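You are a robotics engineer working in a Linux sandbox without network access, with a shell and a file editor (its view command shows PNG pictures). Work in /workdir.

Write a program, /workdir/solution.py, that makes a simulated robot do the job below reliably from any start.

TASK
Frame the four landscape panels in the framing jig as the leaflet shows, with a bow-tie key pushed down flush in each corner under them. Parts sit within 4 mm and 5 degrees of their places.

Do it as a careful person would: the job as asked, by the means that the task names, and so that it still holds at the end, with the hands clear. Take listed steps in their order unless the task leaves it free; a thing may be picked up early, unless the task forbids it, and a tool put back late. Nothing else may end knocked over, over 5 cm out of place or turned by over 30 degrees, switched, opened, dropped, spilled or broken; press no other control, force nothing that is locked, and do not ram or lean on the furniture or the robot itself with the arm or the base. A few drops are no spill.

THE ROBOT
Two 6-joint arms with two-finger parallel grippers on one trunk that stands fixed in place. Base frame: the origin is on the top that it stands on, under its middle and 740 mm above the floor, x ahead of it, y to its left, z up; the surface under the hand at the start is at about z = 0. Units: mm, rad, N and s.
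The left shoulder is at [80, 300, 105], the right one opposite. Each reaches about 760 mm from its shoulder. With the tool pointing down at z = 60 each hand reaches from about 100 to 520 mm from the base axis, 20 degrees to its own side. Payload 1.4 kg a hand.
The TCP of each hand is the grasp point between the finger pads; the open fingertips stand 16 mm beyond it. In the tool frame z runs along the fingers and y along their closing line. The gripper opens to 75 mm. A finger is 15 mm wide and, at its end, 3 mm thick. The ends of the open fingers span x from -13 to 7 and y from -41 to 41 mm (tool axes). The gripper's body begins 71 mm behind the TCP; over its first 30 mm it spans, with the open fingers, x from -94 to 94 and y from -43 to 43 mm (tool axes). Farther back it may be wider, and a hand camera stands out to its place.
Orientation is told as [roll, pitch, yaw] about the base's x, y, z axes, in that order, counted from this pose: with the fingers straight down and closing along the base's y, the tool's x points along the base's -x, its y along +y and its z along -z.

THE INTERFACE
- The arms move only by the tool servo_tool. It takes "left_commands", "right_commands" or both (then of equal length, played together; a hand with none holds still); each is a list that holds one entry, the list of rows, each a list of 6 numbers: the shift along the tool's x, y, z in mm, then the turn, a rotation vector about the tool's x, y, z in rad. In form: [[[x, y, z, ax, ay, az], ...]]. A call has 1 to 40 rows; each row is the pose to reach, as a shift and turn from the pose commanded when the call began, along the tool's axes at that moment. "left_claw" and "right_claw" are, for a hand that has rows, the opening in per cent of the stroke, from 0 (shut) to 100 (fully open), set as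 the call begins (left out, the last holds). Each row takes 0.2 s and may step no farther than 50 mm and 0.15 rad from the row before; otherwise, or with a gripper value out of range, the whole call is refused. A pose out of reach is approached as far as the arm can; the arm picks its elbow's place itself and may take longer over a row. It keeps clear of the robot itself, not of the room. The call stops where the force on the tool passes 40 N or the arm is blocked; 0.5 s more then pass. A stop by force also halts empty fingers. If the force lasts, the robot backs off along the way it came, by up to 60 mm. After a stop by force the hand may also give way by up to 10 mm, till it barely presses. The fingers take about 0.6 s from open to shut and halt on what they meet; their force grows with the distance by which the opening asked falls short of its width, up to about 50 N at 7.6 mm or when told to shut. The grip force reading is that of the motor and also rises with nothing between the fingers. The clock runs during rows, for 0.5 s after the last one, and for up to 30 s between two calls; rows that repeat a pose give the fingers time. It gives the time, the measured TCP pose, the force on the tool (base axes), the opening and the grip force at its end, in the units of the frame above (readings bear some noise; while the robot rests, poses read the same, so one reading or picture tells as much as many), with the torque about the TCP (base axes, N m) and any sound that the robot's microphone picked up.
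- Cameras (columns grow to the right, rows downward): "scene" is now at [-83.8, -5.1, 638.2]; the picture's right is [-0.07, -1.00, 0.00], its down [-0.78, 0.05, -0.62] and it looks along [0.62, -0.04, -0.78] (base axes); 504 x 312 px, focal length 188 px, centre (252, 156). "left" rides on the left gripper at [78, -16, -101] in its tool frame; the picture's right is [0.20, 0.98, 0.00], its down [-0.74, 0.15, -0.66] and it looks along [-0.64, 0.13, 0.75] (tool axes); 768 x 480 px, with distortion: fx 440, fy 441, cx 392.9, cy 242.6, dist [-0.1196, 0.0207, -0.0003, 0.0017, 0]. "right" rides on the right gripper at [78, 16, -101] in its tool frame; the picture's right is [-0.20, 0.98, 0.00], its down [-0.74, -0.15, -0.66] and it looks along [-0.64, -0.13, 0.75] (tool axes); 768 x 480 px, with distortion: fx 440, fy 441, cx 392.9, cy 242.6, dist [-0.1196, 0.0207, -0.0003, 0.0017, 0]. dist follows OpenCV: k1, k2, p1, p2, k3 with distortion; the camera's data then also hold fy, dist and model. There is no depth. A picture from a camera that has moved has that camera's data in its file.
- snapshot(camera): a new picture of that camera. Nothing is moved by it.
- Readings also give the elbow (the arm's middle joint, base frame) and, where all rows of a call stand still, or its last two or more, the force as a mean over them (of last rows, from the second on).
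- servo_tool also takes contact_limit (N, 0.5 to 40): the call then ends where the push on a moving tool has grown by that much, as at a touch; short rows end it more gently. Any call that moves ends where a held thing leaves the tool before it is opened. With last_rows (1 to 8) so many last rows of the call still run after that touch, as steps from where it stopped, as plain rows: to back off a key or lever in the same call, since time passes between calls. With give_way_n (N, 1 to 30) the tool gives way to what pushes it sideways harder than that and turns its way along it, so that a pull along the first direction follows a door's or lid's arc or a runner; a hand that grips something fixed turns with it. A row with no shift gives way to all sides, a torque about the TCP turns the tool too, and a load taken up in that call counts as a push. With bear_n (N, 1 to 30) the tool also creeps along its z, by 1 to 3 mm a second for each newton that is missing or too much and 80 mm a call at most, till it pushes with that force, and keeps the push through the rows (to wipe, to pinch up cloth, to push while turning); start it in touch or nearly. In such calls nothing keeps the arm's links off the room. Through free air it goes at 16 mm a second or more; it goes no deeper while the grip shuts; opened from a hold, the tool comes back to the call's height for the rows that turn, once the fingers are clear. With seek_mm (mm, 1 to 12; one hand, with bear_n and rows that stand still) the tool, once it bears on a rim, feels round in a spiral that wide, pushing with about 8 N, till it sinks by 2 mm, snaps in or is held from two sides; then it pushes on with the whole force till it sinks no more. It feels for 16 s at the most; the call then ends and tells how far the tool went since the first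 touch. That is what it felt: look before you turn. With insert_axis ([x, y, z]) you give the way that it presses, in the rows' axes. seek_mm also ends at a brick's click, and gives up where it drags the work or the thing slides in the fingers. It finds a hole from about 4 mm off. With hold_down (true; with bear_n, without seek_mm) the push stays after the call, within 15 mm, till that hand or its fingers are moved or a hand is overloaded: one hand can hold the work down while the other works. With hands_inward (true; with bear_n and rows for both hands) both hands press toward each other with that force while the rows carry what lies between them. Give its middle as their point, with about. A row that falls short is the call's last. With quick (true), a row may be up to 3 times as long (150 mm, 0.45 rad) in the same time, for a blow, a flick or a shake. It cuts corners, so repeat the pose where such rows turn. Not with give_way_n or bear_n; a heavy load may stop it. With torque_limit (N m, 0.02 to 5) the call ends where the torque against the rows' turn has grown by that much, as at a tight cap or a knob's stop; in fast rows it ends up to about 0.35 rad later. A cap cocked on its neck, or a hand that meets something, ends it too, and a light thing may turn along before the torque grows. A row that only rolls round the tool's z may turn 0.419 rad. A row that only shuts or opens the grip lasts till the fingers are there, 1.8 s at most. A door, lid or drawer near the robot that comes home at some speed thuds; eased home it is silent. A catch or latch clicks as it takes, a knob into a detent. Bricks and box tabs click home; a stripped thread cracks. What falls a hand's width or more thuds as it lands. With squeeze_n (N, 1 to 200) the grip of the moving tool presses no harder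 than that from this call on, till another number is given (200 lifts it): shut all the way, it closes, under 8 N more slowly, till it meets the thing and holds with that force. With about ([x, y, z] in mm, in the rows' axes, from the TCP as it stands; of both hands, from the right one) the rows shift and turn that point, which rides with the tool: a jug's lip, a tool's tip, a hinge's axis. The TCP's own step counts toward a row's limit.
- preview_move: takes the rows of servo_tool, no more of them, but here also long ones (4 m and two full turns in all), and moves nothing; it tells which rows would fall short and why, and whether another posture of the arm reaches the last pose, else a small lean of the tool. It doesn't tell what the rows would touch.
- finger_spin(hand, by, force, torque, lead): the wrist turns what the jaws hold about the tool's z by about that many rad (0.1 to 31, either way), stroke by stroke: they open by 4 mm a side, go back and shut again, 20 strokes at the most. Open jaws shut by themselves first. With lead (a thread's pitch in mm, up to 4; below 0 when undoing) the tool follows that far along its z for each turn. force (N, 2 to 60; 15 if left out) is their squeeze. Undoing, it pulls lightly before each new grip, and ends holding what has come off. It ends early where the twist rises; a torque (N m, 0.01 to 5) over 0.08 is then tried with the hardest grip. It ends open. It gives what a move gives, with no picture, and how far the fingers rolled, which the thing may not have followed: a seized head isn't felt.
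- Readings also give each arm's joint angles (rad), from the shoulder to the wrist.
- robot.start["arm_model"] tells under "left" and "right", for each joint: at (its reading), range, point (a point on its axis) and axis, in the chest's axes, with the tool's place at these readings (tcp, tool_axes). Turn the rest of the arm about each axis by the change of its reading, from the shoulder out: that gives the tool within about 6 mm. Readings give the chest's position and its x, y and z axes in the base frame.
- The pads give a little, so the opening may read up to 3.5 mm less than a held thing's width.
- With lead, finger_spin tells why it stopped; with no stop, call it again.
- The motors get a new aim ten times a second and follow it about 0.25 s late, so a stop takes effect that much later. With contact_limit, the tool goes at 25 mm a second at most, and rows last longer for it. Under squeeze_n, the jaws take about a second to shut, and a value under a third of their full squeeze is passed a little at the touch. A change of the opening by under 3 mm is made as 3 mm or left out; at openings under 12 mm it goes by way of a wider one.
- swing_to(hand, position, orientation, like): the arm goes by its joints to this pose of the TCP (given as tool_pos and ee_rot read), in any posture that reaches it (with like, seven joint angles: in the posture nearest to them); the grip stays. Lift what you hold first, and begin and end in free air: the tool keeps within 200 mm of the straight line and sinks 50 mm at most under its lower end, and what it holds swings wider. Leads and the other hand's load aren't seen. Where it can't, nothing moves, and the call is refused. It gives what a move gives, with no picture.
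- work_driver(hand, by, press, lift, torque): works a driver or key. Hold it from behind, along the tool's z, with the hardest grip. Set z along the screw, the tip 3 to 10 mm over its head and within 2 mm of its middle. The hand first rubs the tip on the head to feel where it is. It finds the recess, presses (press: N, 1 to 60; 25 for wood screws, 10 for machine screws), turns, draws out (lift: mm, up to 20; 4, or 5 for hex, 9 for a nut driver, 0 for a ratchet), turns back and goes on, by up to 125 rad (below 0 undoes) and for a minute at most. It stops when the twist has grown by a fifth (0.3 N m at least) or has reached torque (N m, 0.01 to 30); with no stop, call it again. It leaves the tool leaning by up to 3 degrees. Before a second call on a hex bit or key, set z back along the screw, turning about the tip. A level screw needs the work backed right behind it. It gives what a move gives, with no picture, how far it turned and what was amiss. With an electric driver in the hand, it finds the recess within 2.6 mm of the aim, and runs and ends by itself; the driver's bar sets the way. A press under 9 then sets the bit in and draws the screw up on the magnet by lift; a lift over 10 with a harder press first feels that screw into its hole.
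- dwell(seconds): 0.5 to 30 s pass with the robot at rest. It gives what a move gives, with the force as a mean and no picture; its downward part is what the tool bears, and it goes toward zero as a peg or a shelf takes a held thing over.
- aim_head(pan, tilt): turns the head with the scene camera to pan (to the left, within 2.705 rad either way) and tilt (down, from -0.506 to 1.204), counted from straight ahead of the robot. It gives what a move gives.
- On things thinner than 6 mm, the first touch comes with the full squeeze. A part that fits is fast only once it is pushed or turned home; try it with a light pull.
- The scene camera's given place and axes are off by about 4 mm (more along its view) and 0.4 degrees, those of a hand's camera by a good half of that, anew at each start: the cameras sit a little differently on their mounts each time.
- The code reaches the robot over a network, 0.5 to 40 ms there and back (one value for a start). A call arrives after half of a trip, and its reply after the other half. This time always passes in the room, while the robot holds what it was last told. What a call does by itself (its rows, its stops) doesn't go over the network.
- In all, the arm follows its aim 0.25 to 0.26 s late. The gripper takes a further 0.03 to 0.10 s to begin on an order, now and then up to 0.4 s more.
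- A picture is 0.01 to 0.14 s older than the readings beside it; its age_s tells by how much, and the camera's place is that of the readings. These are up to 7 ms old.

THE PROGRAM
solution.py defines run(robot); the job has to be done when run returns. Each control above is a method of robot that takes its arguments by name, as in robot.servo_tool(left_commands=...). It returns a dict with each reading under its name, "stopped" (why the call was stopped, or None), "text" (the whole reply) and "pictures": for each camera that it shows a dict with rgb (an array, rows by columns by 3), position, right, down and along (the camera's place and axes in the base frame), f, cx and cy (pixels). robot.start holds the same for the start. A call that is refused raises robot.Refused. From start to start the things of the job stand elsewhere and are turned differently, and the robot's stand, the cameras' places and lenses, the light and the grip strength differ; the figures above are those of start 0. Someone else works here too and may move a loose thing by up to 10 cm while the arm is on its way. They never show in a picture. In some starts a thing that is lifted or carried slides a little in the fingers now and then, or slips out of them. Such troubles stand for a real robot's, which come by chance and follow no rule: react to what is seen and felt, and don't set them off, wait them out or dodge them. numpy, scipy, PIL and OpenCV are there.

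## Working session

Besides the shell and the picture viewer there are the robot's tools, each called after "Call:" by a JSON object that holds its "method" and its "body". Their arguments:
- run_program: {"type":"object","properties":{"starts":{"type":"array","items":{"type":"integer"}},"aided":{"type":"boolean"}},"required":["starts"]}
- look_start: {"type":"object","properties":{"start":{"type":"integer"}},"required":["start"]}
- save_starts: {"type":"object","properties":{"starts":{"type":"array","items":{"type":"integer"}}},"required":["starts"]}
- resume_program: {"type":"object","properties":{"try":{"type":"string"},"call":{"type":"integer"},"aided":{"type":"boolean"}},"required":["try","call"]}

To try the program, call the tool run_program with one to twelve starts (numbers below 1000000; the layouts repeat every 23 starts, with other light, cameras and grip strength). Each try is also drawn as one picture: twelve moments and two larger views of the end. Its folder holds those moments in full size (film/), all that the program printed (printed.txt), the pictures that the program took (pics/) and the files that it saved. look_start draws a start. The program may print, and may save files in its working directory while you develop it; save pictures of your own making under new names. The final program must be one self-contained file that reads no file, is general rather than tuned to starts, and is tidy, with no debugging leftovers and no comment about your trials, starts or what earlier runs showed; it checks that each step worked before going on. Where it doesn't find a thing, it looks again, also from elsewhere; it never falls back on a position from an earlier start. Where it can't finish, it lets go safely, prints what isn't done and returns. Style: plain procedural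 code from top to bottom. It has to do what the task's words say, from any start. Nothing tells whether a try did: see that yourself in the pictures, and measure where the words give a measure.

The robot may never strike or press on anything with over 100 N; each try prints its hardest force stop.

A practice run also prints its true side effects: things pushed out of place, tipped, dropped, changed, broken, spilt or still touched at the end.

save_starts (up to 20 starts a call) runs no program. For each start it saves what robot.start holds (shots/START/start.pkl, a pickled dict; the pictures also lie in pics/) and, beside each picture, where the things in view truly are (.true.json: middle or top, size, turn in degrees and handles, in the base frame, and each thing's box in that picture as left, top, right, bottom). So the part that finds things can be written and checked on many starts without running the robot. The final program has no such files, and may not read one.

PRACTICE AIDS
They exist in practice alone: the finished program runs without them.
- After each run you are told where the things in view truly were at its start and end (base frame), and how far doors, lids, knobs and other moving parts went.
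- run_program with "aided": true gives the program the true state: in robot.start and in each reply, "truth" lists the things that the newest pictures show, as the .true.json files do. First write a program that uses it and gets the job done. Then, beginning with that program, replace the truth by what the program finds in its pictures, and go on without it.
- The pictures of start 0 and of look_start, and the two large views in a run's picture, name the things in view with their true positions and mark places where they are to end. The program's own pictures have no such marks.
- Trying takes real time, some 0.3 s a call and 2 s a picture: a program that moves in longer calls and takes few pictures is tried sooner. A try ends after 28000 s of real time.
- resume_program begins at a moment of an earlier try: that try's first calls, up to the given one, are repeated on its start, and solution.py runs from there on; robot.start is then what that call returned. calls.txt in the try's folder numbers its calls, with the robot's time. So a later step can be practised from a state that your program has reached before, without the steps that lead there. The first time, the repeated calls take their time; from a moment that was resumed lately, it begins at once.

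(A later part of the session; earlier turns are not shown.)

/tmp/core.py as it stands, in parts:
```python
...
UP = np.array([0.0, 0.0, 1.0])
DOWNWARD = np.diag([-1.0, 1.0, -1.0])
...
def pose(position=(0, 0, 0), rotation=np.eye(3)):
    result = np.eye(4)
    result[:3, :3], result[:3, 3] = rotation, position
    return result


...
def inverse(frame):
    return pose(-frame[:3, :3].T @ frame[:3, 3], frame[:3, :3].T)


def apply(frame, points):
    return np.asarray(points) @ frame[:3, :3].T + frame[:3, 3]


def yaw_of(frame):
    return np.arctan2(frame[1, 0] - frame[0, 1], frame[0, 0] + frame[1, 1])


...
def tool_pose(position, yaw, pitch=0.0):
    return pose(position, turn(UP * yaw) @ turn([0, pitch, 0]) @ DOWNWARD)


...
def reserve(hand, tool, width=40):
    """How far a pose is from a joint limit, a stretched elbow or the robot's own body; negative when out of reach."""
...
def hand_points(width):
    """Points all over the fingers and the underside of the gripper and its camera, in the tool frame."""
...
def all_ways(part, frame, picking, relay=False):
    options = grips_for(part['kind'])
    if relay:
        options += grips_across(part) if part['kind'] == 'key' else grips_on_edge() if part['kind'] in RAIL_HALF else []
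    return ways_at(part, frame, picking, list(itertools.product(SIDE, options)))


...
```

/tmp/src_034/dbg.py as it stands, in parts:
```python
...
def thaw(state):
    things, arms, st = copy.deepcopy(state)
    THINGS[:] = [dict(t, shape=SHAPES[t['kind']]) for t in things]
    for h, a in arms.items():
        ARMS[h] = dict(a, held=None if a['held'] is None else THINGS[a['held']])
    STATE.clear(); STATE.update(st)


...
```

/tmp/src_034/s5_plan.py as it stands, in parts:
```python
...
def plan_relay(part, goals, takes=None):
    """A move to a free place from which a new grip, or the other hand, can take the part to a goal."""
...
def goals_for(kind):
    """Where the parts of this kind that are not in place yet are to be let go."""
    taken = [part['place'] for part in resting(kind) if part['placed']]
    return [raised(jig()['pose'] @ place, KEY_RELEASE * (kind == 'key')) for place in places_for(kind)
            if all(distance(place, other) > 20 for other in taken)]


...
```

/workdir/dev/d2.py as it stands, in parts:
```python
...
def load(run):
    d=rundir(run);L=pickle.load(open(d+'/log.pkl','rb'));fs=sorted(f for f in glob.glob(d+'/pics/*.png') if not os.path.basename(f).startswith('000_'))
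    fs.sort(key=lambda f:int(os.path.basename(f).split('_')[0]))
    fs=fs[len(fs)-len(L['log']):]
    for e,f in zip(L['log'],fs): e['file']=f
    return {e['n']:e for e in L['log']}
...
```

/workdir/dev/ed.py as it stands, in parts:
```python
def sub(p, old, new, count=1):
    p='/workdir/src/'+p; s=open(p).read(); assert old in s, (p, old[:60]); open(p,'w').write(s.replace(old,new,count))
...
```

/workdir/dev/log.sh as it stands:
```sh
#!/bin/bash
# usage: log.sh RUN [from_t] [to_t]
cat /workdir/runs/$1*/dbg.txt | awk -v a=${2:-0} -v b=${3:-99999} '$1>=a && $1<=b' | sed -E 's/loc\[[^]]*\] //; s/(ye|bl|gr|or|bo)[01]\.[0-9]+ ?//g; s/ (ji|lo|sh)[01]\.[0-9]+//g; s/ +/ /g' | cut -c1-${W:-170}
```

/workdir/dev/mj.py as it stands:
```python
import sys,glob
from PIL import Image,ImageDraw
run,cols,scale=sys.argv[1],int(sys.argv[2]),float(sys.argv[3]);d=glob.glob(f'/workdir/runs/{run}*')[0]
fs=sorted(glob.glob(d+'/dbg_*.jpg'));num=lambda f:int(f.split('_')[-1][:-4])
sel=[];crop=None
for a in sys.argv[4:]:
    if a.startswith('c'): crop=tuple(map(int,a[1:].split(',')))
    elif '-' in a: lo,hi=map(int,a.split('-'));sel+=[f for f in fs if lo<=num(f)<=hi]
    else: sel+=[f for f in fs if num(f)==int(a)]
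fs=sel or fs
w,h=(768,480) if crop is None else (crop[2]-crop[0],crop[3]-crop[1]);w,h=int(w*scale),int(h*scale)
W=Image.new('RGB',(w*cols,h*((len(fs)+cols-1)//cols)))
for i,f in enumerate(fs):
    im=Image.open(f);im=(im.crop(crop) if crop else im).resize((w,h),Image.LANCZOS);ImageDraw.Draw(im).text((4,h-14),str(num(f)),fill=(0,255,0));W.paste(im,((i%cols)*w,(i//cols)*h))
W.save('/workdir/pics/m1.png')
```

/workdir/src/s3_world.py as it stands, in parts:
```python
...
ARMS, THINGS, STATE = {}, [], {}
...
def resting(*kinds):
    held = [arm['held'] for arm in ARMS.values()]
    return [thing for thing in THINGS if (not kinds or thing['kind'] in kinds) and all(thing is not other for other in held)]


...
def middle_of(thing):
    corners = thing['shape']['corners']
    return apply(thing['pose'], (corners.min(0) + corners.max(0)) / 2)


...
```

```bash
cd /workdir; W=200 dev/log.sh 034_start10 480 650 | grep -v ease | head -70; python3 dev/mj.py 034_start10 3 0.55 $(awk '$1>505 && $1<640 && $2=="look" && $4=="l"{print $3}' runs/034_start10/dbg.txt | head -9)
```

```text
 486.2 look 280 r 
 486.2 PRINT there is no way to move the key part as it seems to lie
 488.9 look 282 r 
 488.9 PLAN key [137. 301.] left relay [135. 0.] pitch 32 cost 11.9 open 42.68874408791039
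 507.9 look 286 l ke0.71
 507.9 size False [-0.55] z 6.4
 512.2 look 289 l 
 512.2 PRINT the key part cannot be seen from close by
 513.3 TEXT 290 left hand out of reach, approached as far as the arm can: row 2 (row 2: the arm would meet the robot's body; short by 5.0 mm and 0.0 rad)
 513.3 PRINT the left arm fell short of a pose
 515.6 PLAN key [136. 298.] left relay [110. -25.] pitch 32 cost 16.7 open 42.09301661959145
 519.1 PRINT REGAIN
 519.1 look 295 l ke0.64
 519.1 size False [-0.78] z 6.3
 523.4 look 298 l ke0.52
 523.4 size False [-0.78] z 6.9
 528.7 look 301 l 
 528.7 PRINT the key part cannot be seen from close by
 530.6 PLAN key [136. 297.] left relay [110. -25.] pitch 32 cost 20.1 open 42.126530101420386
 533.3 look 304 l ke0.64
 533.3 size False [7.16] z 14.0
 539.9 look 308 l ke0.64
 539.9 size True [7.16 5.65] z 13.6
 546.8 PRINT REGAIN
 546.8 look 313 l 
 552.0 look 316 l ke0.53
 552.0 size True [7.16 5.65] z 14.0
 555.1 PRINT the grip on the key part missed
 556.8 PLAN key [137. 299.] left relay [135. 0.] pitch 32 cost 20.8 open 42.768709568061226
 560.6 look 322 l ke0.72
 560.6 size False [7.45] z 14.0
 567.1 look 326 l ke0.62
 567.1 size True [7.45 6.06] z 14.0
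 569.9 look 328 l ke0.52
 569.9 size True [7.45 6.06] z 13.7
 574.4 PRINT REGAIN
 577.0 look 333 l ke0.50
 577.0 size True [7.45 6.06] z 13.2
 580.4 PRINT REGAIN
 582.9 look 337 l 
 585.9 PRINT the grip on the key part missed
 587.6 PLAN key [137. 299.] left relay [135. 0.] pitch 32 cost 24.7 open 42.7359025379452
 591.4 look 342 l ke0.75
 591.4 size False [7.15] z 14.1
 598.0 look 346 l ke0.54
 598.0 size True [7.15 5.84] z 13.5
 602.6 PRINT REGAIN
 605.1 look 351 l 
 608.6 PRINT REGAIN
 611.1 look 355 l ke0.54
 611.1 size True [7.15 5.84] z 12.9
 614.1 PRINT the grip on the key part missed
 615.8 PLAN key [137. 299.] left relay [135. 0.] pitch 32 cost 28.7 open 42.70771894541268
 619.5 look 360 l 
 619.5 DONE key 3 call 360
 633.8 look 364 r 
 633.8 PRINT there is no way to move the key part as it seems to lie
 636.6 look 366 r 
 636.6 PRINT there is no way to move the key part as it seems to lie
 639.2 look 368 r 
 639.2 PRINT there is no way to move the key part as it seems to lie
 641.7 look 370 r 
 641.7 PRINT there is no way to move the key part as it seems to lie
 644.2 look 372 r 
 644.2 PRINT there is no way to move the key part as it seems to lie
 646.8 look 374 r 
 646.8 PRINT there is no way to move the key part as it seems to lie
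 649.2 look 376 r 
 649.2 PRINT there is no way to move the key part as it seems to lie
```

View /workdir/pics/m1.png

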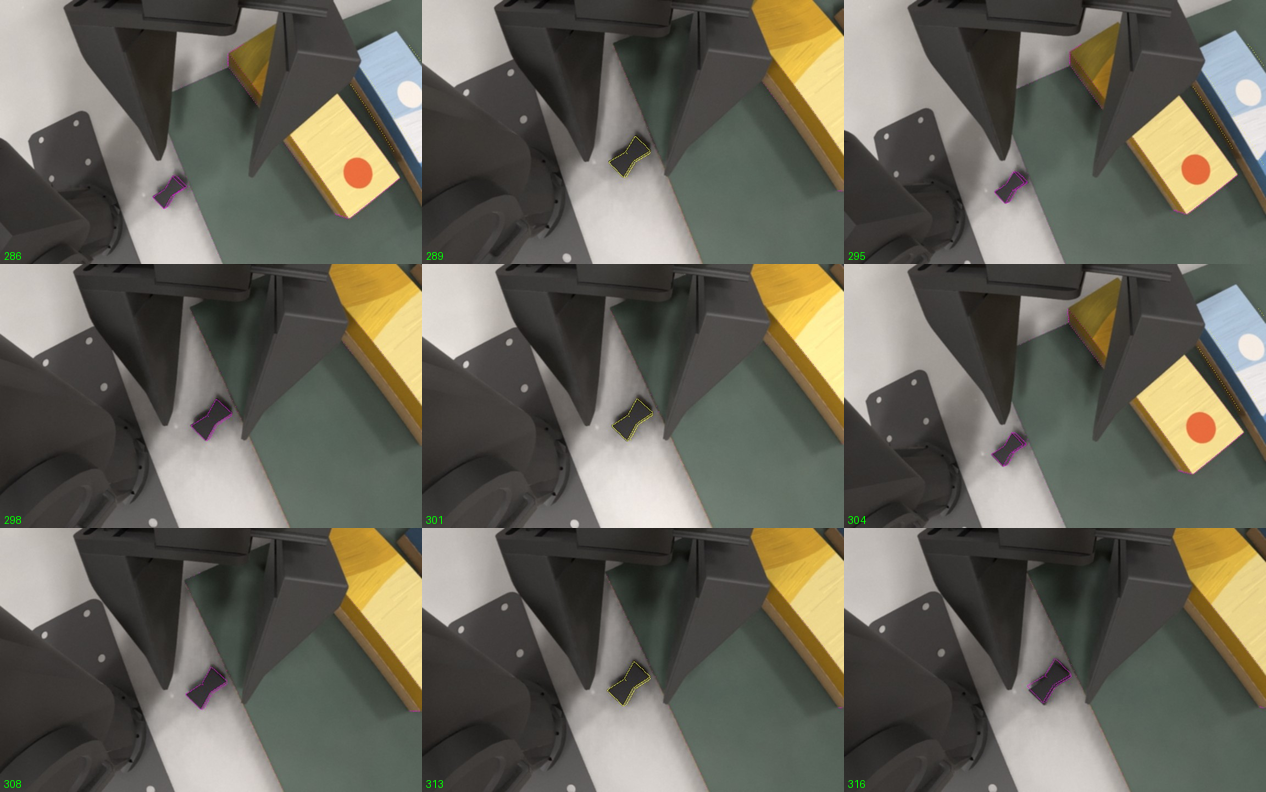

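```bash
cd /workdir; cat > /tmp/t.py <<'E'
exec(open('/workdir/dev/d2.py').read())
for run in ['034_start%d'%s for s in (10,11,12,14,18,19,21,3,6,7,8,9)]:
    L=load(run)
    tr={}
    for e in L.values():
        for u in e['truth'] or []:
            if 'board' in u['name']: tr.setdefault(u['name'][:4],u)
    ns=sorted(L); out=[]
    for n in (ns[3],[m for m in ns if m>34][0],ns[len(ns)//2]):
        thaw(L[n]['state']); out.append(' '.join('(%.0f,%.0f,%.0f)'%(*b['pose'][:2,3],np.degrees(yaw_of(b['pose']))) for b in resting('board')))
    print(run,' | '.join(out),'TRUE',[(u['centre'][:2],u['yaw']) for u in tr.values()])
E
python3 /tmp/t.py
```

```text
034_start10 (317,229,90) (317,-427,90) | (311,230,91) (319,-431,91) | (311,231,90) (317,-431,90) TRUE [([315.0, -430.0], -90.0), ([315.0, 230.0], -90.0)]
034_start11 (304,213,92) (320,-432,88) | (303,215,92) (312,-433,87) | (297,214,91) (309,-431,87) TRUE [([312.0, -431.0], -93.0), ([302.0, 212.0], -88.0)]
034_start12 (316,234,90) (320,-433,92) | (314,231,90) (309,-431,90) | (315,230,90) (309,-432,90) TRUE [([315.0, -430.0], -90.0), ([315.0, 230.0], -90.0)]
034_start14 (310,197,89) (323,-509,100) | (304,190,89) (302,-509,96) | (302,200,89) (295,-508,95) TRUE [([306.0, -506.0], -85.0), ([311.0, 200.0], -91.0)]
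034_start18 (321,185,90) (329,-471,92) | (314,184,89) (316,-475,92) | (312,180,89) (316,-473,92) TRUE [([325.0, -470.0], -88.0), ([315.0, 180.0], -90.0)]
034_start19 (306,184,90) (315,-470,91) | (311,187,90) (319,-475,91) | (310,186,91) (320,-474,91) TRUE [([315.0, -480.0], -90.0), ([315.0, 180.0], -90.0)]
034_start21 (315,179,90) (332,-506,95) | (323,182,90) (324,-503,88) | (320,180,90) (324,-504,87) TRUE [([320.0, -502.0], -92.0), ([315.0, 180.0], -90.0)]
034_start3 (310,181,90) (308,-472,90) | (311,188,90) (315,-480,90) | (313,179,90) (313,-479,90) TRUE [([315.0, -480.0], -90.0), ([315.0, 180.0], -90.0)]
034_start6 (315,183,90) (322,-489,90) | (309,186,91) (321,-487,88) | (307,184,91) (318,-485,89) TRUE [([317.0, -491.0], -92.0), ([315.0, 180.0], -90.0)]
034_start7 (314,232,94) (322,-442,93) | (322,244,93) (324,-435,92) | (320,238,92) (307,-434,93) TRUE [([323.0, -437.0], -87.0), ([317.0, 232.0], -86.0)]
034_start8 (320,203,88) (322,-471,90) | (306,208,88) (310,-481,90) | (306,201,88) (309,-484,90) TRUE [([315.0, -480.0], -90.0), ([314.0, 202.0], -92.0)]
034_start9 (315,182,90) (315,-475,90) | (328,181,89) (320,-481,89) | (345,174,89) (331,-487,89) TRUE [([315.0, -480.0], -90.0), ([315.0, 180.0], -90.0)]
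```

```bash
cd /workdir; cat > /tmp/t.py <<'E'
exec(open('/workdir/dev/d2.py').read())
L=load('034_start10')
for n in (286,304):
  thaw(L[n]['state']); key=[k for k in resting('key') if not k['placed']][0]
  print(n,key['pose'][:3,3],np.degrees(yaw_of(key['pose'])),'daring',STATE['daring'],len(STATE['failed']))
  for d in (0,1,2,3):
    STATE['daring']=d; STATE['failed']=[]
    ws=all_ways(key,key['pose'],True,True)
    for w in ws[:5]:
        o=w['option']; tool=key['pose']@w['alias']@inverse(o['grip'])
        print(' ',d,len(ws),w['hand'],'cost %.1f span %.1f open %.0f'%(w['cost'],o['span'],w['opening']),'yaw %.0f'%np.degrees(yaw_of(tool[:3,:3]@DOWNWARD)),'z',tool[:3,2],'tip z %.1f'%apply(tool,hand_points(20))[:,2].min(),'res %.2f'%reserve(w['hand'],tool,o['span']+15))
thaw(L[286]['state']); key=[k for k in resting('key') if not k['placed']][0]
for yaw in np.radians([0,22,45,68,90,112,135,158,180,202,225,-112,-90,-68,-45,-22]):
    print('%4.0f'%np.degrees(yaw),np.array([reserve('left',tool_pose(middle_of(key)-3*UP,yaw,p)@pose([0,0,-15]),30) for p in (-0.9,-0.7,-0.55,-0.4,-0.2,0,0.2,0.4,0.55,0.7,0.9)]))
E
python3 /tmp/t.py
```

```text
286 [136.65 301.5   -0.25] -159.76049010871702 daring 2 0
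  2 1 left cost 5.2 span 24.7 open 43 yaw 56 z [-0.29 -0.43 -0.85] tip z 8.5 res 0.05
  3 1 left cost 4.7 span 24.7 open 43 yaw 56 z [-0.29 -0.43 -0.85] tip z 7.5 res 0.05
304 [136.42 297.4   -0.56] -157.00911224774768 daring 2 2
  2 1 left cost 5.3 span 24.1 open 42 yaw 56 z [-0.29 -0.43 -0.85] tip z 8.4 res 0.04
  3 3 left cost 3.5 span 21.3 open 39 yaw 45 z [-0.28 -0.28 -0.92] tip z 5.3 res 0.02
  3 3 left cost 3.8 span 21.3 open 39 yaw 45 z [-0.37 -0.37 -0.85] tip z 5.8 res 0.02
  3 3 left cost 4.8 span 24.1 open 42 yaw 56 z [-0.29 -0.43 -0.85] tip z 7.4 res 0.04
   0 [-1.05 -0.97 -0.27 -0.23 -0.3  -0.39 -0.37 -0.25 -0.15 -0.06  0.04]
  22 [-0.73 -0.18 -0.28 -0.29 -0.2  -0.16 -0.18 -0.13 -0.07 -0.01  0.08]
  45 [-0.61 -0.21 -0.31 -0.32 -0.26 -0.16 -0.04 -0.    0.01  0.04  0.09]
  68 [-0.64 -0.35 -0.01 -0.29 -0.29 -0.23 -0.14 -0.03  0.02  0.02  0.04]
  90 [-0.71 -0.5  -0.27 -0.25 -0.28 -0.28 -0.23 -0.14 -0.15 -0.18 -0.2 ]
 112 [-0.8  -0.65 -0.49 -0.27 -0.32 -0.29 -0.29 -0.41 -0.45 -0.38 -0.41]
 135 [-0.89 -0.8  -0.71 -0.57 -0.25 -0.45 -0.35 -0.42 -0.42 -0.45 -0.49]
 158 [-0.99 -0.95 -0.9  -0.84 -0.68 -0.24 -0.46 -0.44 -0.54 -0.59 -0.61]
 180 [-1.09 -1.08 -1.08 -1.08 -1.07 -1.03 -0.13 -0.1  -0.11 -0.12 -0.12]
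 202 [-0.99 -0.95 -0.9  -0.82 -0.65 -0.18 -0.45 -0.4  -0.44 -0.47 -0.5 ]
 225 [-0.9  -0.8  -0.7  -0.55 -0.22 -0.38 -0.32 -0.41 -0.47 -0.4  -0.45]
-112 [-0.8  -0.65 -0.49 -0.25 -0.31 -0.2  -0.32 -0.42 -0.37 -0.27 -0.31]
 -90 [-0.72 -0.5  -0.26 -0.24 -0.21 -0.2  -0.15 -0.12 -0.13 -0.18 -0.18]
 -68 [-0.65 -0.35 -0.22 -0.25 -0.23 -0.17 -0.09 -0.17 -0.19 -0.17 -0.11]
 -45 [-0.63 -0.21 -0.29 -0.28 -0.22 -0.18 -0.27 -0.27 -0.22 -0.15 -0.05]
 -22 [-0.77 -0.21 -0.32 -0.27 -0.29 -0.43 -0.44 -0.31 -0.2  -0.11  0.  ]
```

```bash
cd /workdir && cat build.sh && ./build.sh final && wc -l solution.py && python3 -c "import ast,sys;ast.parse(open('solution.py').read());print('ok')" && grep -n "grips_across" -A40 src/s5_plan.py | head -150
```

```text
#!/bin/bash
cd /workdir; cat src/s[1-9]_*.py > /tmp/core.py
if [ "$1" = final ]; then cp /tmp/core.py solution.py; else cat /tmp/core.py src/dbg.py $@ > solution.py; fi
python3 -c "exec(open('/workdir/solution.py').read())" && wc -l solution.py
2148 solution.py
2148 solution.py
ok
31:def grips_across(key):
32-    """Grips at any angle on a key that is only to be moved aside. It is let go as level as can be and rights itself."""
33-    options, corners = [], key['shape']['corners']
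34-    for yaw, pitch in itertools.product(np.arange(32) * np.pi / 16, (-0.7, -0.6, -0.45, -0.2, 0, 0.2, 0.4, 0.55)):
35-        tool = tool_pose(middle_of(key) - 3 * UP, yaw, pitch) @ pose([6 * np.sin(pitch), 0, -FINGER_TIP])
36-        span = np.ptp(apply(inverse(tool) @ key['pose'], corners)[:, 1])
37-        fingers = apply(tool, hand_points(span + 12))
38-        tool = raised(tool, max((floor_at(fingers) - fingers[:, 2]).max() + 1.6 - min(STATE['daring'], 3), 0))
39-        depth = top_of(key) - apply(tool, hand_points(span))[:, 2].min()
40-        if depth < 4.5 or max(reserve(hand, tool) for hand in SIDE) < 0:
41-            continue
42-        grip = inverse(tool) @ key['pose']
43-        flip = KEY_ALIASES[int(grip[2, 2] > 0)]
44-        along = (grip @ flip)[2, :3]
45-        lean = max(np.arccos(-along[2]) - 0.45, 0)
46-        askew = moved(flip, twist=unit(np.cross(along, -UP)) * lean, about=KEY_TOP / 2 * UP)
47-        lowest = apply(askew, np.r_[corners, apply(inverse(grip), hand_points(span + 9))])[:, 2].min()
48-        skew = np.arccos(min(abs(grip[1, :3]).max(), 1))
49-        cost = 1 + abs(pitch) + 4 * skew + max(9 - depth, 0) + 12 * lean ** 2
50-        options.append(dict(grip=grip, span=span, cost=cost, askew=raised(askew, -lowest)))
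51-    return options
52-
53-
54-def grips_on_edge():
55-    """Grips on the ledge of a rail that lies on its side. It is let go tipped so far that it falls upright."""
56-    on_side, askew = pose(rotation=turn([np.pi / 2, 0, 0])), moved(np.eye(4), twist=[0.72, 0, 0], about=np.array([0, -24, 0]))
57-    return [dict(grip=grip_at([along, -LEDGE_TOP / 2, 10], flip, pitch) @ on_side, span=LEDGE_TOP, cost=abs(pitch) + abs(along) / 25, askew=askew)
58-            for along, flip, pitch in itertools.product((0, 10, -10), (0, np.pi), (0.15, 0, -0.2, -0.4))]
59-
60-
61-def access(hand, kind, frame, option, planes, picking):
62-    """The cost of having the hand on a part at this pose and the opening that fits there, or None."""
63-    tool, daring = frame @ inverse(option['grip']), min(STATE['daring'], 3)
64-    margin = reserve(hand, tool, option['span'] + 15) if tool[2, 2] < (-0.6 if 'askew' in option and kind != 'key' else -0.75) else -1
65-    if margin < 0.1 - 0.03 * daring:
66-        return None
67-    hover = hover_over(hand, tool, option.setdefault('load', load_points(kind, option['grip'])))
68-    if hover is None:
69-        return None
70-    lean = np.linalg.norm(change(tool, hover)[3:])
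71-    cost = (15 if kind in RAIL_HALF else 3) * lean + 8 * max(0.25 - min(margin, reserve(hand, hover)), 0)
--
113:        options += grips_across(part) if part['kind'] == 'key' else grips_on_edge() if part['kind'] in RAIL_HALF else []
114-    return ways_at(part, frame, picking, list(itertools.product(SIDE, options)))
115-
116-
117-def carry_between(part, ways, frame, picking):
118-    """The cheapest of these ways that also works at another pose."""
119-    best = None
120-    for way in ways:
121-        if best is None or way['cost'] < best['cost']:
122-            for other in ways_at(part, frame, picking, [(way['hand'], way['option'])]):
123-                if best is None or way['cost'] + other['cost'] < best['cost']:
124-                    best = dict(way, cost=way['cost'] + other['cost'])
125-    return best
126-
127-
128-def free_places(part):
129-    """Poses on the table or a board at which the part would lie flat and apart, those between the arms first."""
130-    planes = stack_planes([placed_planes(thing['shape'], thing['pose']) for thing in resting()
131-                           if thing is not part and thing['kind'] != 'board'] + [KEEP_OUT, LEAFLET_ZONE])
132-    outline = load_points(part['kind'], np.eye(4))
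133-    outline = outline[outline[:, 2] < 1]
134-    wider = np.vstack([outline + shift for shift in ((7, 7, 0), (7, -7, 0), (-7, 7, 0), (-7, -7, 0))])
135-    spots = [(x, y) for x in range(110, 420, 25) for y in range(-550, 400, 25)]
136-    for x, y in sorted(spots, key=lambda spot: max(np.hypot(*(spot - arm_base(hand)[:2])) for hand in SIDE)):
137-        for yaw in np.arange(0, 2 * np.pi, np.pi / 8):
138-            floor = floor_at(apply(level(x, y, 0, yaw), wider))
139-            frame = level(x, y, floor[0], yaw)
140-            if np.ptp(floor) < 1 and clearance(planes, apply(frame, outline) + 3 * UP) > 14:
141-                yield frame
142-
143-
144-def plan_direct(part, takes, goal):
145-    way = carry_between(part, takes, goal, False)
146-    return way and dict(way, part=part, goal=goal, final=True)
147-
148-
149-def plan_relay(part, goals, takes=None):
150-    """A move to a free place from which a new grip, or the other hand, can take the part to a goal."""
151-    takes = takes or all_ways(part, part['pose'], True, True)
152-    leaves = sorted([way for goal in goals for way in all_ways(part, goal, False)], key=lambda way: way['cost'])
153-    plans = []
```

```bash
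cd /workdir && sed -n 61,115p src/s5_plan.py && sed -n 149,200p src/s5_plan.py && cat /tmp/t.py
```

```text
def access(hand, kind, frame, option, planes, picking):
    """The cost of having the hand on a part at this pose and the opening that fits there, or None."""
    tool, daring = frame @ inverse(option['grip']), min(STATE['daring'], 3)
    margin = reserve(hand, tool, option['span'] + 15) if tool[2, 2] < (-0.6 if 'askew' in option and kind != 'key' else -0.75) else -1
    if margin < 0.1 - 0.03 * daring:
        return None
    hover = hover_over(hand, tool, option.setdefault('load', load_points(kind, option['grip'])))
    if hover is None:
        return None
    lean = np.linalg.norm(change(tool, hover)[3:])
    cost = (15 if kind in RAIL_HALF else 3) * lean + 8 * max(0.25 - min(margin, reserve(hand, hover)), 0)
    cost += sum(4 * np.exp(-((change(tool, other) / [25, 25, 25, 0.3, 0.3, 0.3]) ** 2).sum()) for own, other in STATE['failed'] if own == hand)
    for spare in (18, 12, 7) if picking else (7,):
        points = apply(tool, hand_points(option['span'] + spare))
        room = min(clearance(planes, points), clearance(planes, points + 15 * UP))
        if room > (1.5 if picking else -0.5) - daring:
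            return cost + picking * (18 - spare) / 8 + 2 * (clearance(LEAFLET_ZONE, points) < 5), option['span'] + spare
    return None


def aliases_for(kind, frame, grip):
    """Poses in its own frame that a part may be taken as having, each with a cost.

    A key is alike when turned over. The closing fingers can tip a light part: one that leans is partly righted,
    and a rail that is hard to reach can be taken with the hand leaning."""
    for alias in KEY_ALIASES if kind == 'key' else [np.eye(4)]:
        tool = frame @ alias @ inverse(grip)
        roll = np.arctan2(tool[2, 1], -tool[2, 2])
        twists = [np.clip(roll, -0.35, 0.35)] * int(0.08 < abs(roll) < 0.9 and kind not in PANEL_ORDER)
        twists += [0.2, -0.2, 0.4, -0.4] * int(kind in RAIL_HALF and STATE['daring'] > 0 and abs(roll) < 0.9)
        for twist in [0] + twists:
            yield alias @ inverse(grip) @ moved(np.eye(4), twist=[twist, 0, 0], about=(FINGER_TIP - 5) * UP) @ grip, abs(roll) + 2 * abs(twist)


def ways_at(part, frame, picking, among):
    """Those of these hands and grips that can take the part from this pose, or leave it there."""
    planes, kind, ways = obstacles(part), part['kind'], []
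    for hand, option in among:
        square = picking and ('askew' not in option or kind != 'key')
        for alias, cost in aliases_for(kind, frame, option['grip']) if square else [(np.eye(4) if picking else option.get('askew', np.eye(4)), 0)]:
            result = access(hand, kind, frame @ alias, option, planes, picking)
            if result is not None and kind == 'key' and not picking and frame[2, 3] > PLATE_TOP + 5:
                entry = frame @ pose([0, 0, -KEY_RELEASE]) @ key_entry(side_of(inverse(jig()['pose']) @ frame), 0, 0, KEY_TOP - 1, KEY_DIP, KEY_TIP)
                result = access(hand, kind, entry, option, planes, False) and result
            if result is not None:
                ways.append(dict(hand=hand, option=option, alias=alias, cost=result[0] + cost + option['cost'] / 2, opening=result[1]))
    return sorted(ways, key=lambda way: way['cost'])


def all_ways(part, frame, picking, relay=False):
    options = grips_for(part['kind'])
    if relay:
        options += grips_across(part) if part['kind'] == 'key' else grips_on_edge() if part['kind'] in RAIL_HALF else []
    return ways_at(part, frame, picking, list(itertools.product(SIDE, options)))

def plan_relay(part, goals, takes=None):
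    """A move to a free place from which a new grip, or the other hand, can take the part to a goal."""
    takes = takes or all_ways(part, part['pose'], True, True)
    leaves = sorted([way for goal in goals for way in all_ways(part, goal, False)], key=lambda way: way['cost'])
    plans = []
    for frame in free_places(part) if takes and leaves else []:
        second = carry_between(part, leaves, frame, True)
        first = second and carry_between(part, takes, frame, False)
        if first:
            plans.append(dict(first, part=part, goal=frame, final=False, cost=first['cost'] + second['cost'] + 3))
        if len(plans) >= 25:
            break
    return min(plans, key=lambda plan: plan['cost'], default=None)


def plan_move(parts, goals):
    """The next move of the cheapest way to share these parts out among these goals."""
    table = [[plan_direct(part, takes, goal) for goal in goals] for part in parts for takes in [all_ways(part, part['pose'], True)]]
    shares = [[row[i] for row, i in zip(table, order)] for order in itertools.permutations(range(len(goals)), len(parts))]
    best = min(shares, key=lambda share: sum(min(plan['cost'], 8) if plan else 8 for plan in share))
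    plans = [plan for plan in best if plan]
    if not plans or min(plan['cost'] for plan in plans) > 6:
        plans += [plan for plan in (plan_relay(part, goals) for part in parts) if plan]
    return min(plans, key=lambda plan: plan['cost'], default=None)


def plan_clearing(parts, goals):
    """A move that takes away a loose neighbour without which one of these parts could be reached."""
    for part, other in itertools.product(parts, resting(*ORDER)):
        if other is not part and not other['placed'] and distance(part['pose'], other['pose']) < 200:
            forget(other)
            helps = plan_move([part], goals) is not None
            THINGS.append(other)
            plan = plan_relay(other, goals_for(other['kind'])) if helps else None
            if plan:
                return plan
    return None


# ---------------------------------------------------------------- where the parts belong

def places_for(kind):
    """Poses in the jig's frame. Rails lie out against their stops; a key has its corner toward its -y."""
    if kind in RAIL_HALF:
        out = (98 if kind == 'long' else 143) - 23
        yaws = (0, np.pi) if kind == 'long' else (np.pi / 2, -np.pi / 2)
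        return [level(0, 0, PLATE_TOP, yaw) @ pose([0, -out, 0]) for yaw in yaws]
    if kind == 'key':
        inset = NOTCH_AT / 2 ** 0.5 - 0.5
        return [level(sx * (143 - inset), sy * (98 - inset), PLATE_TOP + LEDGE_TOP - KEY_TOP, np.arctan2(sx, -sy))
                for sx, sy in itertools.product((1, -1), repeat=2)]
    far = 0 if np.cos(yaw_of(jig()['pose']) + np.pi / 2 - 0.5) > 0 else np.pi
exec(open('/workdir/dev/d2.py').read())
L=load('034_start10')
for n in (286,304):
  thaw(L[n]['state']); key=[k for k in resting('key') if not k['placed']][0]
  print(n,key['pose'][:3,3],np.degrees(yaw_of(key['pose'])),'daring',STATE['daring'],len(STATE['failed']))
  for d in (0,1,2,3):
    STATE['daring']=d; STATE['failed']=[]
    ws=all_ways(key,key['pose'],True,True)
    for w in ws[:5]:
        o=w['option']; tool=key['pose']@w['alias']@inverse(o['grip'])
        print(' ',d,len(ws),w['hand'],'cost %.1f span %.1f open %.0f'%(w['cost'],o['span'],w['opening']),'yaw %.0f'%np.degrees(yaw_of(tool[:3,:3]@DOWNWARD)),'z',tool[:3,2],'tip z %.1f'%apply(tool,hand_points(20))[:,2].min(),'res %.2f'%reserve(w['hand'],tool,o['span']+15))
thaw(L[286]['state']); key=[k for k in resting('key') if not k['placed']][0]
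for yaw in np.radians([0,22,45,68,90,112,135,158,180,202,225,-112,-90,-68,-45,-22]):
    print('%4.0f'%np.degrees(yaw),np.array([reserve('left',tool_pose(middle_of(key)-3*UP,yaw,p)@pose([0,0,-15]),30) for p in (-0.9,-0.7,-0.55,-0.4,-0.2,0,0.2,0.4,0.55,0.7,0.9)]))
```

```bash
cd /workdir && cat src/s8_task.py | sed -n '/^def advance/,$p'; grep -n "def jig_in_doubt" -A12 src/*.py; grep -n "def follow_jig" -A32 src/s6_find.py; grep -n "unseen" src/s*.py
```

```text
def advance(robot, kind):
    """Makes one move toward seating a part of this kind: to its place, or to where it can be taken better."""
    if jig_in_doubt():
        follow_jig(robot)
    find(robot, kind)
    loose, goals = loose_parts(kind), goals_for(kind)
    loose = [part for part in loose if on_jig(part) and kind != 'key'] or loose
    plan = plan_move(loose, goals) or STATE['daring'] and plan_clearing(loose, goals)
    if not plan:
        STATE['lost_at'], STATE['daring'] = loose[0]['pose'][:3, 3], STATE['daring'] + 1
        forget(loose[0])
        raise Trouble('there is no way to move the %s part as it seems to lie' % kind)
    hand, undo = plan['hand'], inverse(plan['option']['grip'])
    STATE['aim'] = hand, plan['part']['pose'] @ plan['alias'] @ undo
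    if not approach(robot, plan):
        return
    pick(robot, plan)
    askew = plan['option'].get('askew', np.eye(4))
    STATE.update(aim=(hand, plan['goal'] @ askew @ undo), daring=0)
    if not plan['final']:
        set_down(robot, hand, plan['goal'], askew)
        return
    place = min(places_for(kind), key=lambda place: distance(jig()['pose'] @ place, plan['goal']))
    travel(robot, hand, hover_for(hand, tool_for(hand, plan['goal'])))
    check_hold(robot, hand)
    part = (seat_rail if kind in RAIL_HALF else seat_key if kind == 'key' else seat_panel)(robot, hand, place, plan['option'])
    part['placed'], part['place'] = True, place
    rise(robot, hand)
    set_fingers(robot, hand, 75)
    look(robot, hand, part)
    if kind != 'key':
        confirm(robot, hand, part)


def sits_right(part):
    miss = offset_of(part['pose'], part['place'])
    reach = np.ptp(part['shape']['corners'], axis=0).max() / 2
    limit = 1.6 if part['kind'] in RAIL_HALF else 3
    return part['seen'] and abs(miss[:2]).max() < limit and abs(miss[5]) * reach < limit and abs(miss[2]) < 3 and tilt_of(part['pose']) < 0.06


def confirm(robot, hand, part):
    """A part that does not seem to sit right is looked at again from higher up, and counts as loose if it is so."""
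    for aside in (0, 0.6):
        tool = vantage(hand, part['pose'][:3, 3], 280, aside)
        if sits_right(part) or tool is None:
            return
        loosen(part, [3, 3, 2, 0.03, 0.03, 0.03])
        part['placed'] = False
        travel(robot, hand, tool, 75)
        look(robot, hand, part)
        part['placed'] = sits_right(part)


def seated(kind):
    return sum(part['placed'] for part in resting(kind))


def bring(robot, kind):
    """Seats all parts of this kind, trying anew after whatever goes wrong."""
    for _ in range(8 + 6 * COUNTS[kind]):
        STATE['aim'] = None
        try:
            if seated(kind) < COUNTS[kind]:
                advance(robot, kind)
        except (Trouble, robot.Refused) as trouble:
            print(trouble)
            STATE['failed'] += [STATE['aim']] if STATE['aim'] else []
            recover(robot)
    if seated(kind) < COUNTS[kind]:
        raise Trouble('the %s parts could not all be placed' % kind)


def prepare(robot):
    """Finds the cameras' places on the hands, then the parts, learning the arms' errors on the way."""
    for hand in SIDE:
        park(robot, hand)
        calibrate_mount(robot, hand)
    for pan, tilt in ((-0.17, 1.02), (0.0, 0.9), (-0.4, 1.0)):
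        if missing('jig'):
            survey(robot, pan, tilt)
    if missing('jig'):
        raise Trouble('the jig cannot be found')
    for hand, spot in LOOKOUTS:
        try:
            inspect(robot, hand, spot)
        except (Trouble, robot.Refused) as trouble:
            print(trouble)
            recover(robot)
    STATE['surveyed'] = True


def run(robot):
    begin(robot)
    try:
        prepare(robot)
        for kind in ORDER:
            bring(robot, kind)
    except (Trouble, robot.Refused) as trouble:
        print(trouble)
        recover(robot)
    for hand in SIDE:
        try:
            park(robot, hand)
        except (Trouble, robot.Refused) as trouble:
            print(trouble)
    undone = ['%d x %s' % (COUNTS[kind] - seated(kind), kind) for kind in ORDER if seated(kind) < COUNTS[kind]]
    print('Not placed: ' + ', '.join(undone) if undone else 'The frame is finished.')
src/s3_world.py:336:def jig_in_doubt():
src/s3_world.py-337-    return STATE['unseen'] >= 6
246:def follow_jig(robot):
247-    """Looks anew for a jig that may have been moved, first with the head camera and then from close by."""
248-    centre = jig()['pose'][:3, 3]
249-    shift, twist = framework_motion(head_view(robot))
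250-    for thing in framework():
251-        thing['pose'] = moved(thing['pose'], shift, twist * UP, centre)
252-    loosen_framework(10)
253-    for hand in SIDE:
254-        loosen_arm(hand)
255-    STATE.update(unseen=0, surveyed=False)
256-    try:
257-        for hand, offset in itertools.product(SIDE, (0, -110)):
258-            if ARMS[hand]['held'] is None:
259-                inspect(robot, hand, jig()['pose'][:2, 3] + [offset, 0], 300)
260-    finally:
261-        STATE.update(unseen=0, surveyed=True)
src/s3_world.py:37:    STATE.update(covariance=np.diag(np.r_[ARM_DOUBT, ARM_DOUBT] ** 2), white={}, failed=[], daring=0, searches=0, unseen=0, surveyed=False)
src/s3_world.py:329:        STATE['unseen'] = 0
src/s3_world.py:331:        STATE['unseen'] += 3 if match < 0.16 else 1
src/s3_world.py:337:    return STATE['unseen'] >= 6
src/s6_find.py:255:    STATE.update(unseen=0, surveyed=False)
src/s6_find.py:261:        STATE.update(unseen=0, surveyed=True)
```

```bash
cd /workdir && cp -r src /tmp/src_pre035 && python3 - <<'E'
exec(open('/workdir/dev/ed.py').read())
sub('src/s5_plan.py' if False else 's5_plan.py' if False else '/workdir/src/s5_plan.py', "(-0.7, -0.6, -0.45, -0.2, 0, 0.2, 0.4, 0.55)):", "(-0.7, -0.6, -0.45, -0.2, 0, 0.2, 0.4, 0.55, 0.7, 0.85)):")
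sub('/workdir/src/s5_plan.py', "if tool[2, 2] < (-0.6 if 'askew' in option and kind != 'key' else -0.75) else -1", "if tool[2, 2] < (-0.6 if 'askew' in option else -0.75) else -1")
E
cat dev/ed.py; ./build.sh final; cat > /tmp/t2.py <<'E'
exec(open('/workdir/dev/d2.py').read())
import time
L=load('034_start10')
for n in (286,304):
  thaw(L[n]['state']); key=[k for k in resting('key') if not k['placed']][0]
  print(n,key['pose'][:3,3],np.degrees(yaw_of(key['pose'])),'daring',STATE['daring'],len(STATE['failed']))
  for d in (0,1,2,3):
    STATE['daring']=d; STATE['failed']=[]
    t=time.time(); ws=all_ways(key,key['pose'],True,True)
    for w in ws[:4]:
        o=w['option']; tool=key['pose']@w['alias']@inverse(o['grip'])
        print(' ',d,len(ws),w['hand'],'cost %.1f span %.1f open %.0f'%(w['cost'],o['span'],w['opening']),'yaw %.0f'%np.degrees(yaw_of(tool[:3,:3]@DOWNWARD)),'z',tool[:3,2],'tip z %.1f'%apply(tool,hand_points(20))[:,2].min(),'res %.2f'%reserve(w['hand'],tool,o['span']+15))
    if ws:
        p=plan_relay(key,goals_for('key'))
        if p:
            tool=key['pose']@p['alias']@inverse(p['option']['grip']); print('   plan',p['hand'],p['cost'],p['goal'][:3,3],tool[:3,2],p['option']['span'],time.time()-t)
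E
timeout 150 python3 /tmp/t2.py
```

```text
def sub(p, old, new, count=1):
    p='/workdir/src/'+p; s=open(p).read(); assert old in s, (p, old[:60]); open(p,'w').write(s.replace(old,new,count))
def between(p, a, b, new):
    p='/workdir/src/'+p; s=open(p).read(); i=s.index(a); j=s.index(b,i) if b else len(s); open(p,'w').write(s[:i]+new+s[j:])
2148 solution.py
286 [136.65 301.5   -0.25] -159.76049010871702 daring 2 0
  2 1 left cost 5.2 span 24.7 open 43 yaw 56 z [-0.29 -0.43 -0.85] tip z 8.5 res 0.05
   plan left 11.854857776130867 [135.   0.   0.] [-0.29 -0.43 -0.85] 24.688744087910393 3.379037857055664
  3 1 left cost 4.7 span 24.7 open 43 yaw 56 z [-0.29 -0.43 -0.85] tip z 7.5 res 0.05
   plan left 10.861051995307708 [135.   0.   0.] [-0.29 -0.43 -0.85] 24.688744087910393 3.1111340522766113
304 [136.42 297.4   -0.56] -157.00911224774768 daring 2 2
  2 1 left cost 5.3 span 24.1 open 42 yaw 56 z [-0.29 -0.43 -0.85] tip z 8.4 res 0.04
   plan left 12.241104825734666 [110. -25.   0.] [-0.29 -0.43 -0.85] 24.126530101420382 3.3687491416931152
  3 3 left cost 3.5 span 21.3 open 39 yaw 45 z [-0.28 -0.28 -0.92] tip z 5.3 res 0.02
  3 3 left cost 3.8 span 21.3 open 39 yaw 45 z [-0.37 -0.37 -0.85] tip z 5.8 res 0.02
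  3 3 left cost 4.8 span 24.1 open 42 yaw 56 z [-0.29 -0.43 -0.85] tip z 7.4 res 0.04
   plan left 8.069278884583886 [135.   0.   0.] [-0.28 -0.28 -0.92] 21.267270233691296 2.9717867374420166
Traceback (most recent call last):
  File "<stdin>", line 2, in <module>
  File "<string>", line 2, in sub
FileNotFoundError: [Errno 2] No such file or directory: '/workdir/src//workdir/src/s5_plan.py'
```

```bash
cd /workdir && python3 - <<'E'
exec(open('/workdir/dev/ed.py').read())
sub('s5_plan.py', "(-0.7, -0.6, -0.45, -0.2, 0, 0.2, 0.4, 0.55)):", "(-0.7, -0.6, -0.45, -0.2, 0, 0.2, 0.4, 0.55, 0.7, 0.85)):")
sub('s5_plan.py', "if tool[2, 2] < (-0.6 if 'askew' in option and kind != 'key' else -0.75) else -1", "if tool[2, 2] < (-0.6 if 'askew' in option else -0.75) else -1")
E
./build.sh final; timeout 150 python3 /tmp/t2.py
```

```text
2148 solution.py
286 [136.65 301.5   -0.25] -159.76049010871702 daring 2 0
  2 1 left cost 5.2 span 24.7 open 43 yaw 56 z [-0.29 -0.43 -0.85] tip z 8.5 res 0.05
   plan left 11.854857776130867 [135.   0.   0.] [-0.29 -0.43 -0.85] 24.688744087910393 3.5203545093536377
  3 1 left cost 4.7 span 24.7 open 43 yaw 56 z [-0.29 -0.43 -0.85] tip z 7.5 res 0.05
   plan left 10.861051995307708 [135.   0.   0.] [-0.29 -0.43 -0.85] 24.688744087910393 3.0998694896698
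304 [136.42 297.4   -0.56] -157.00911224774768 daring 2 2
  2 1 left cost 5.3 span 24.1 open 42 yaw 56 z [-0.29 -0.43 -0.85] tip z 8.4 res 0.04
   plan left 12.241104825734666 [110. -25.   0.] [-0.29 -0.43 -0.85] 24.126530101420382 3.487199068069458
  3 3 left cost 3.5 span 21.3 open 39 yaw 45 z [-0.28 -0.28 -0.92] tip z 5.3 res 0.02
  3 3 left cost 3.8 span 21.3 open 39 yaw 45 z [-0.37 -0.37 -0.85] tip z 5.8 res 0.02
  3 3 left cost 4.8 span 24.1 open 42 yaw 56 z [-0.29 -0.43 -0.85] tip z 7.4 res 0.04
   plan left 8.069278884583886 [135.   0.   0.] [-0.28 -0.28 -0.92] 21.267270233691296 3.0926942825317383
```

```bash
cd /workdir && cp /tmp/src_pre035/s5_plan.py src/s5_plan.py && ./build.sh final && cp solution.py /tmp/solution_035.py && cp -r src /tmp/src_035 && grep -n -i "truth\|open(\|pickle\|dbg\|start [0-9]" solution.py; python3 -m pyflakes solution.py 2>&1 | head
```

```text
2148 solution.py
python3.13: No module named pyflakes
```

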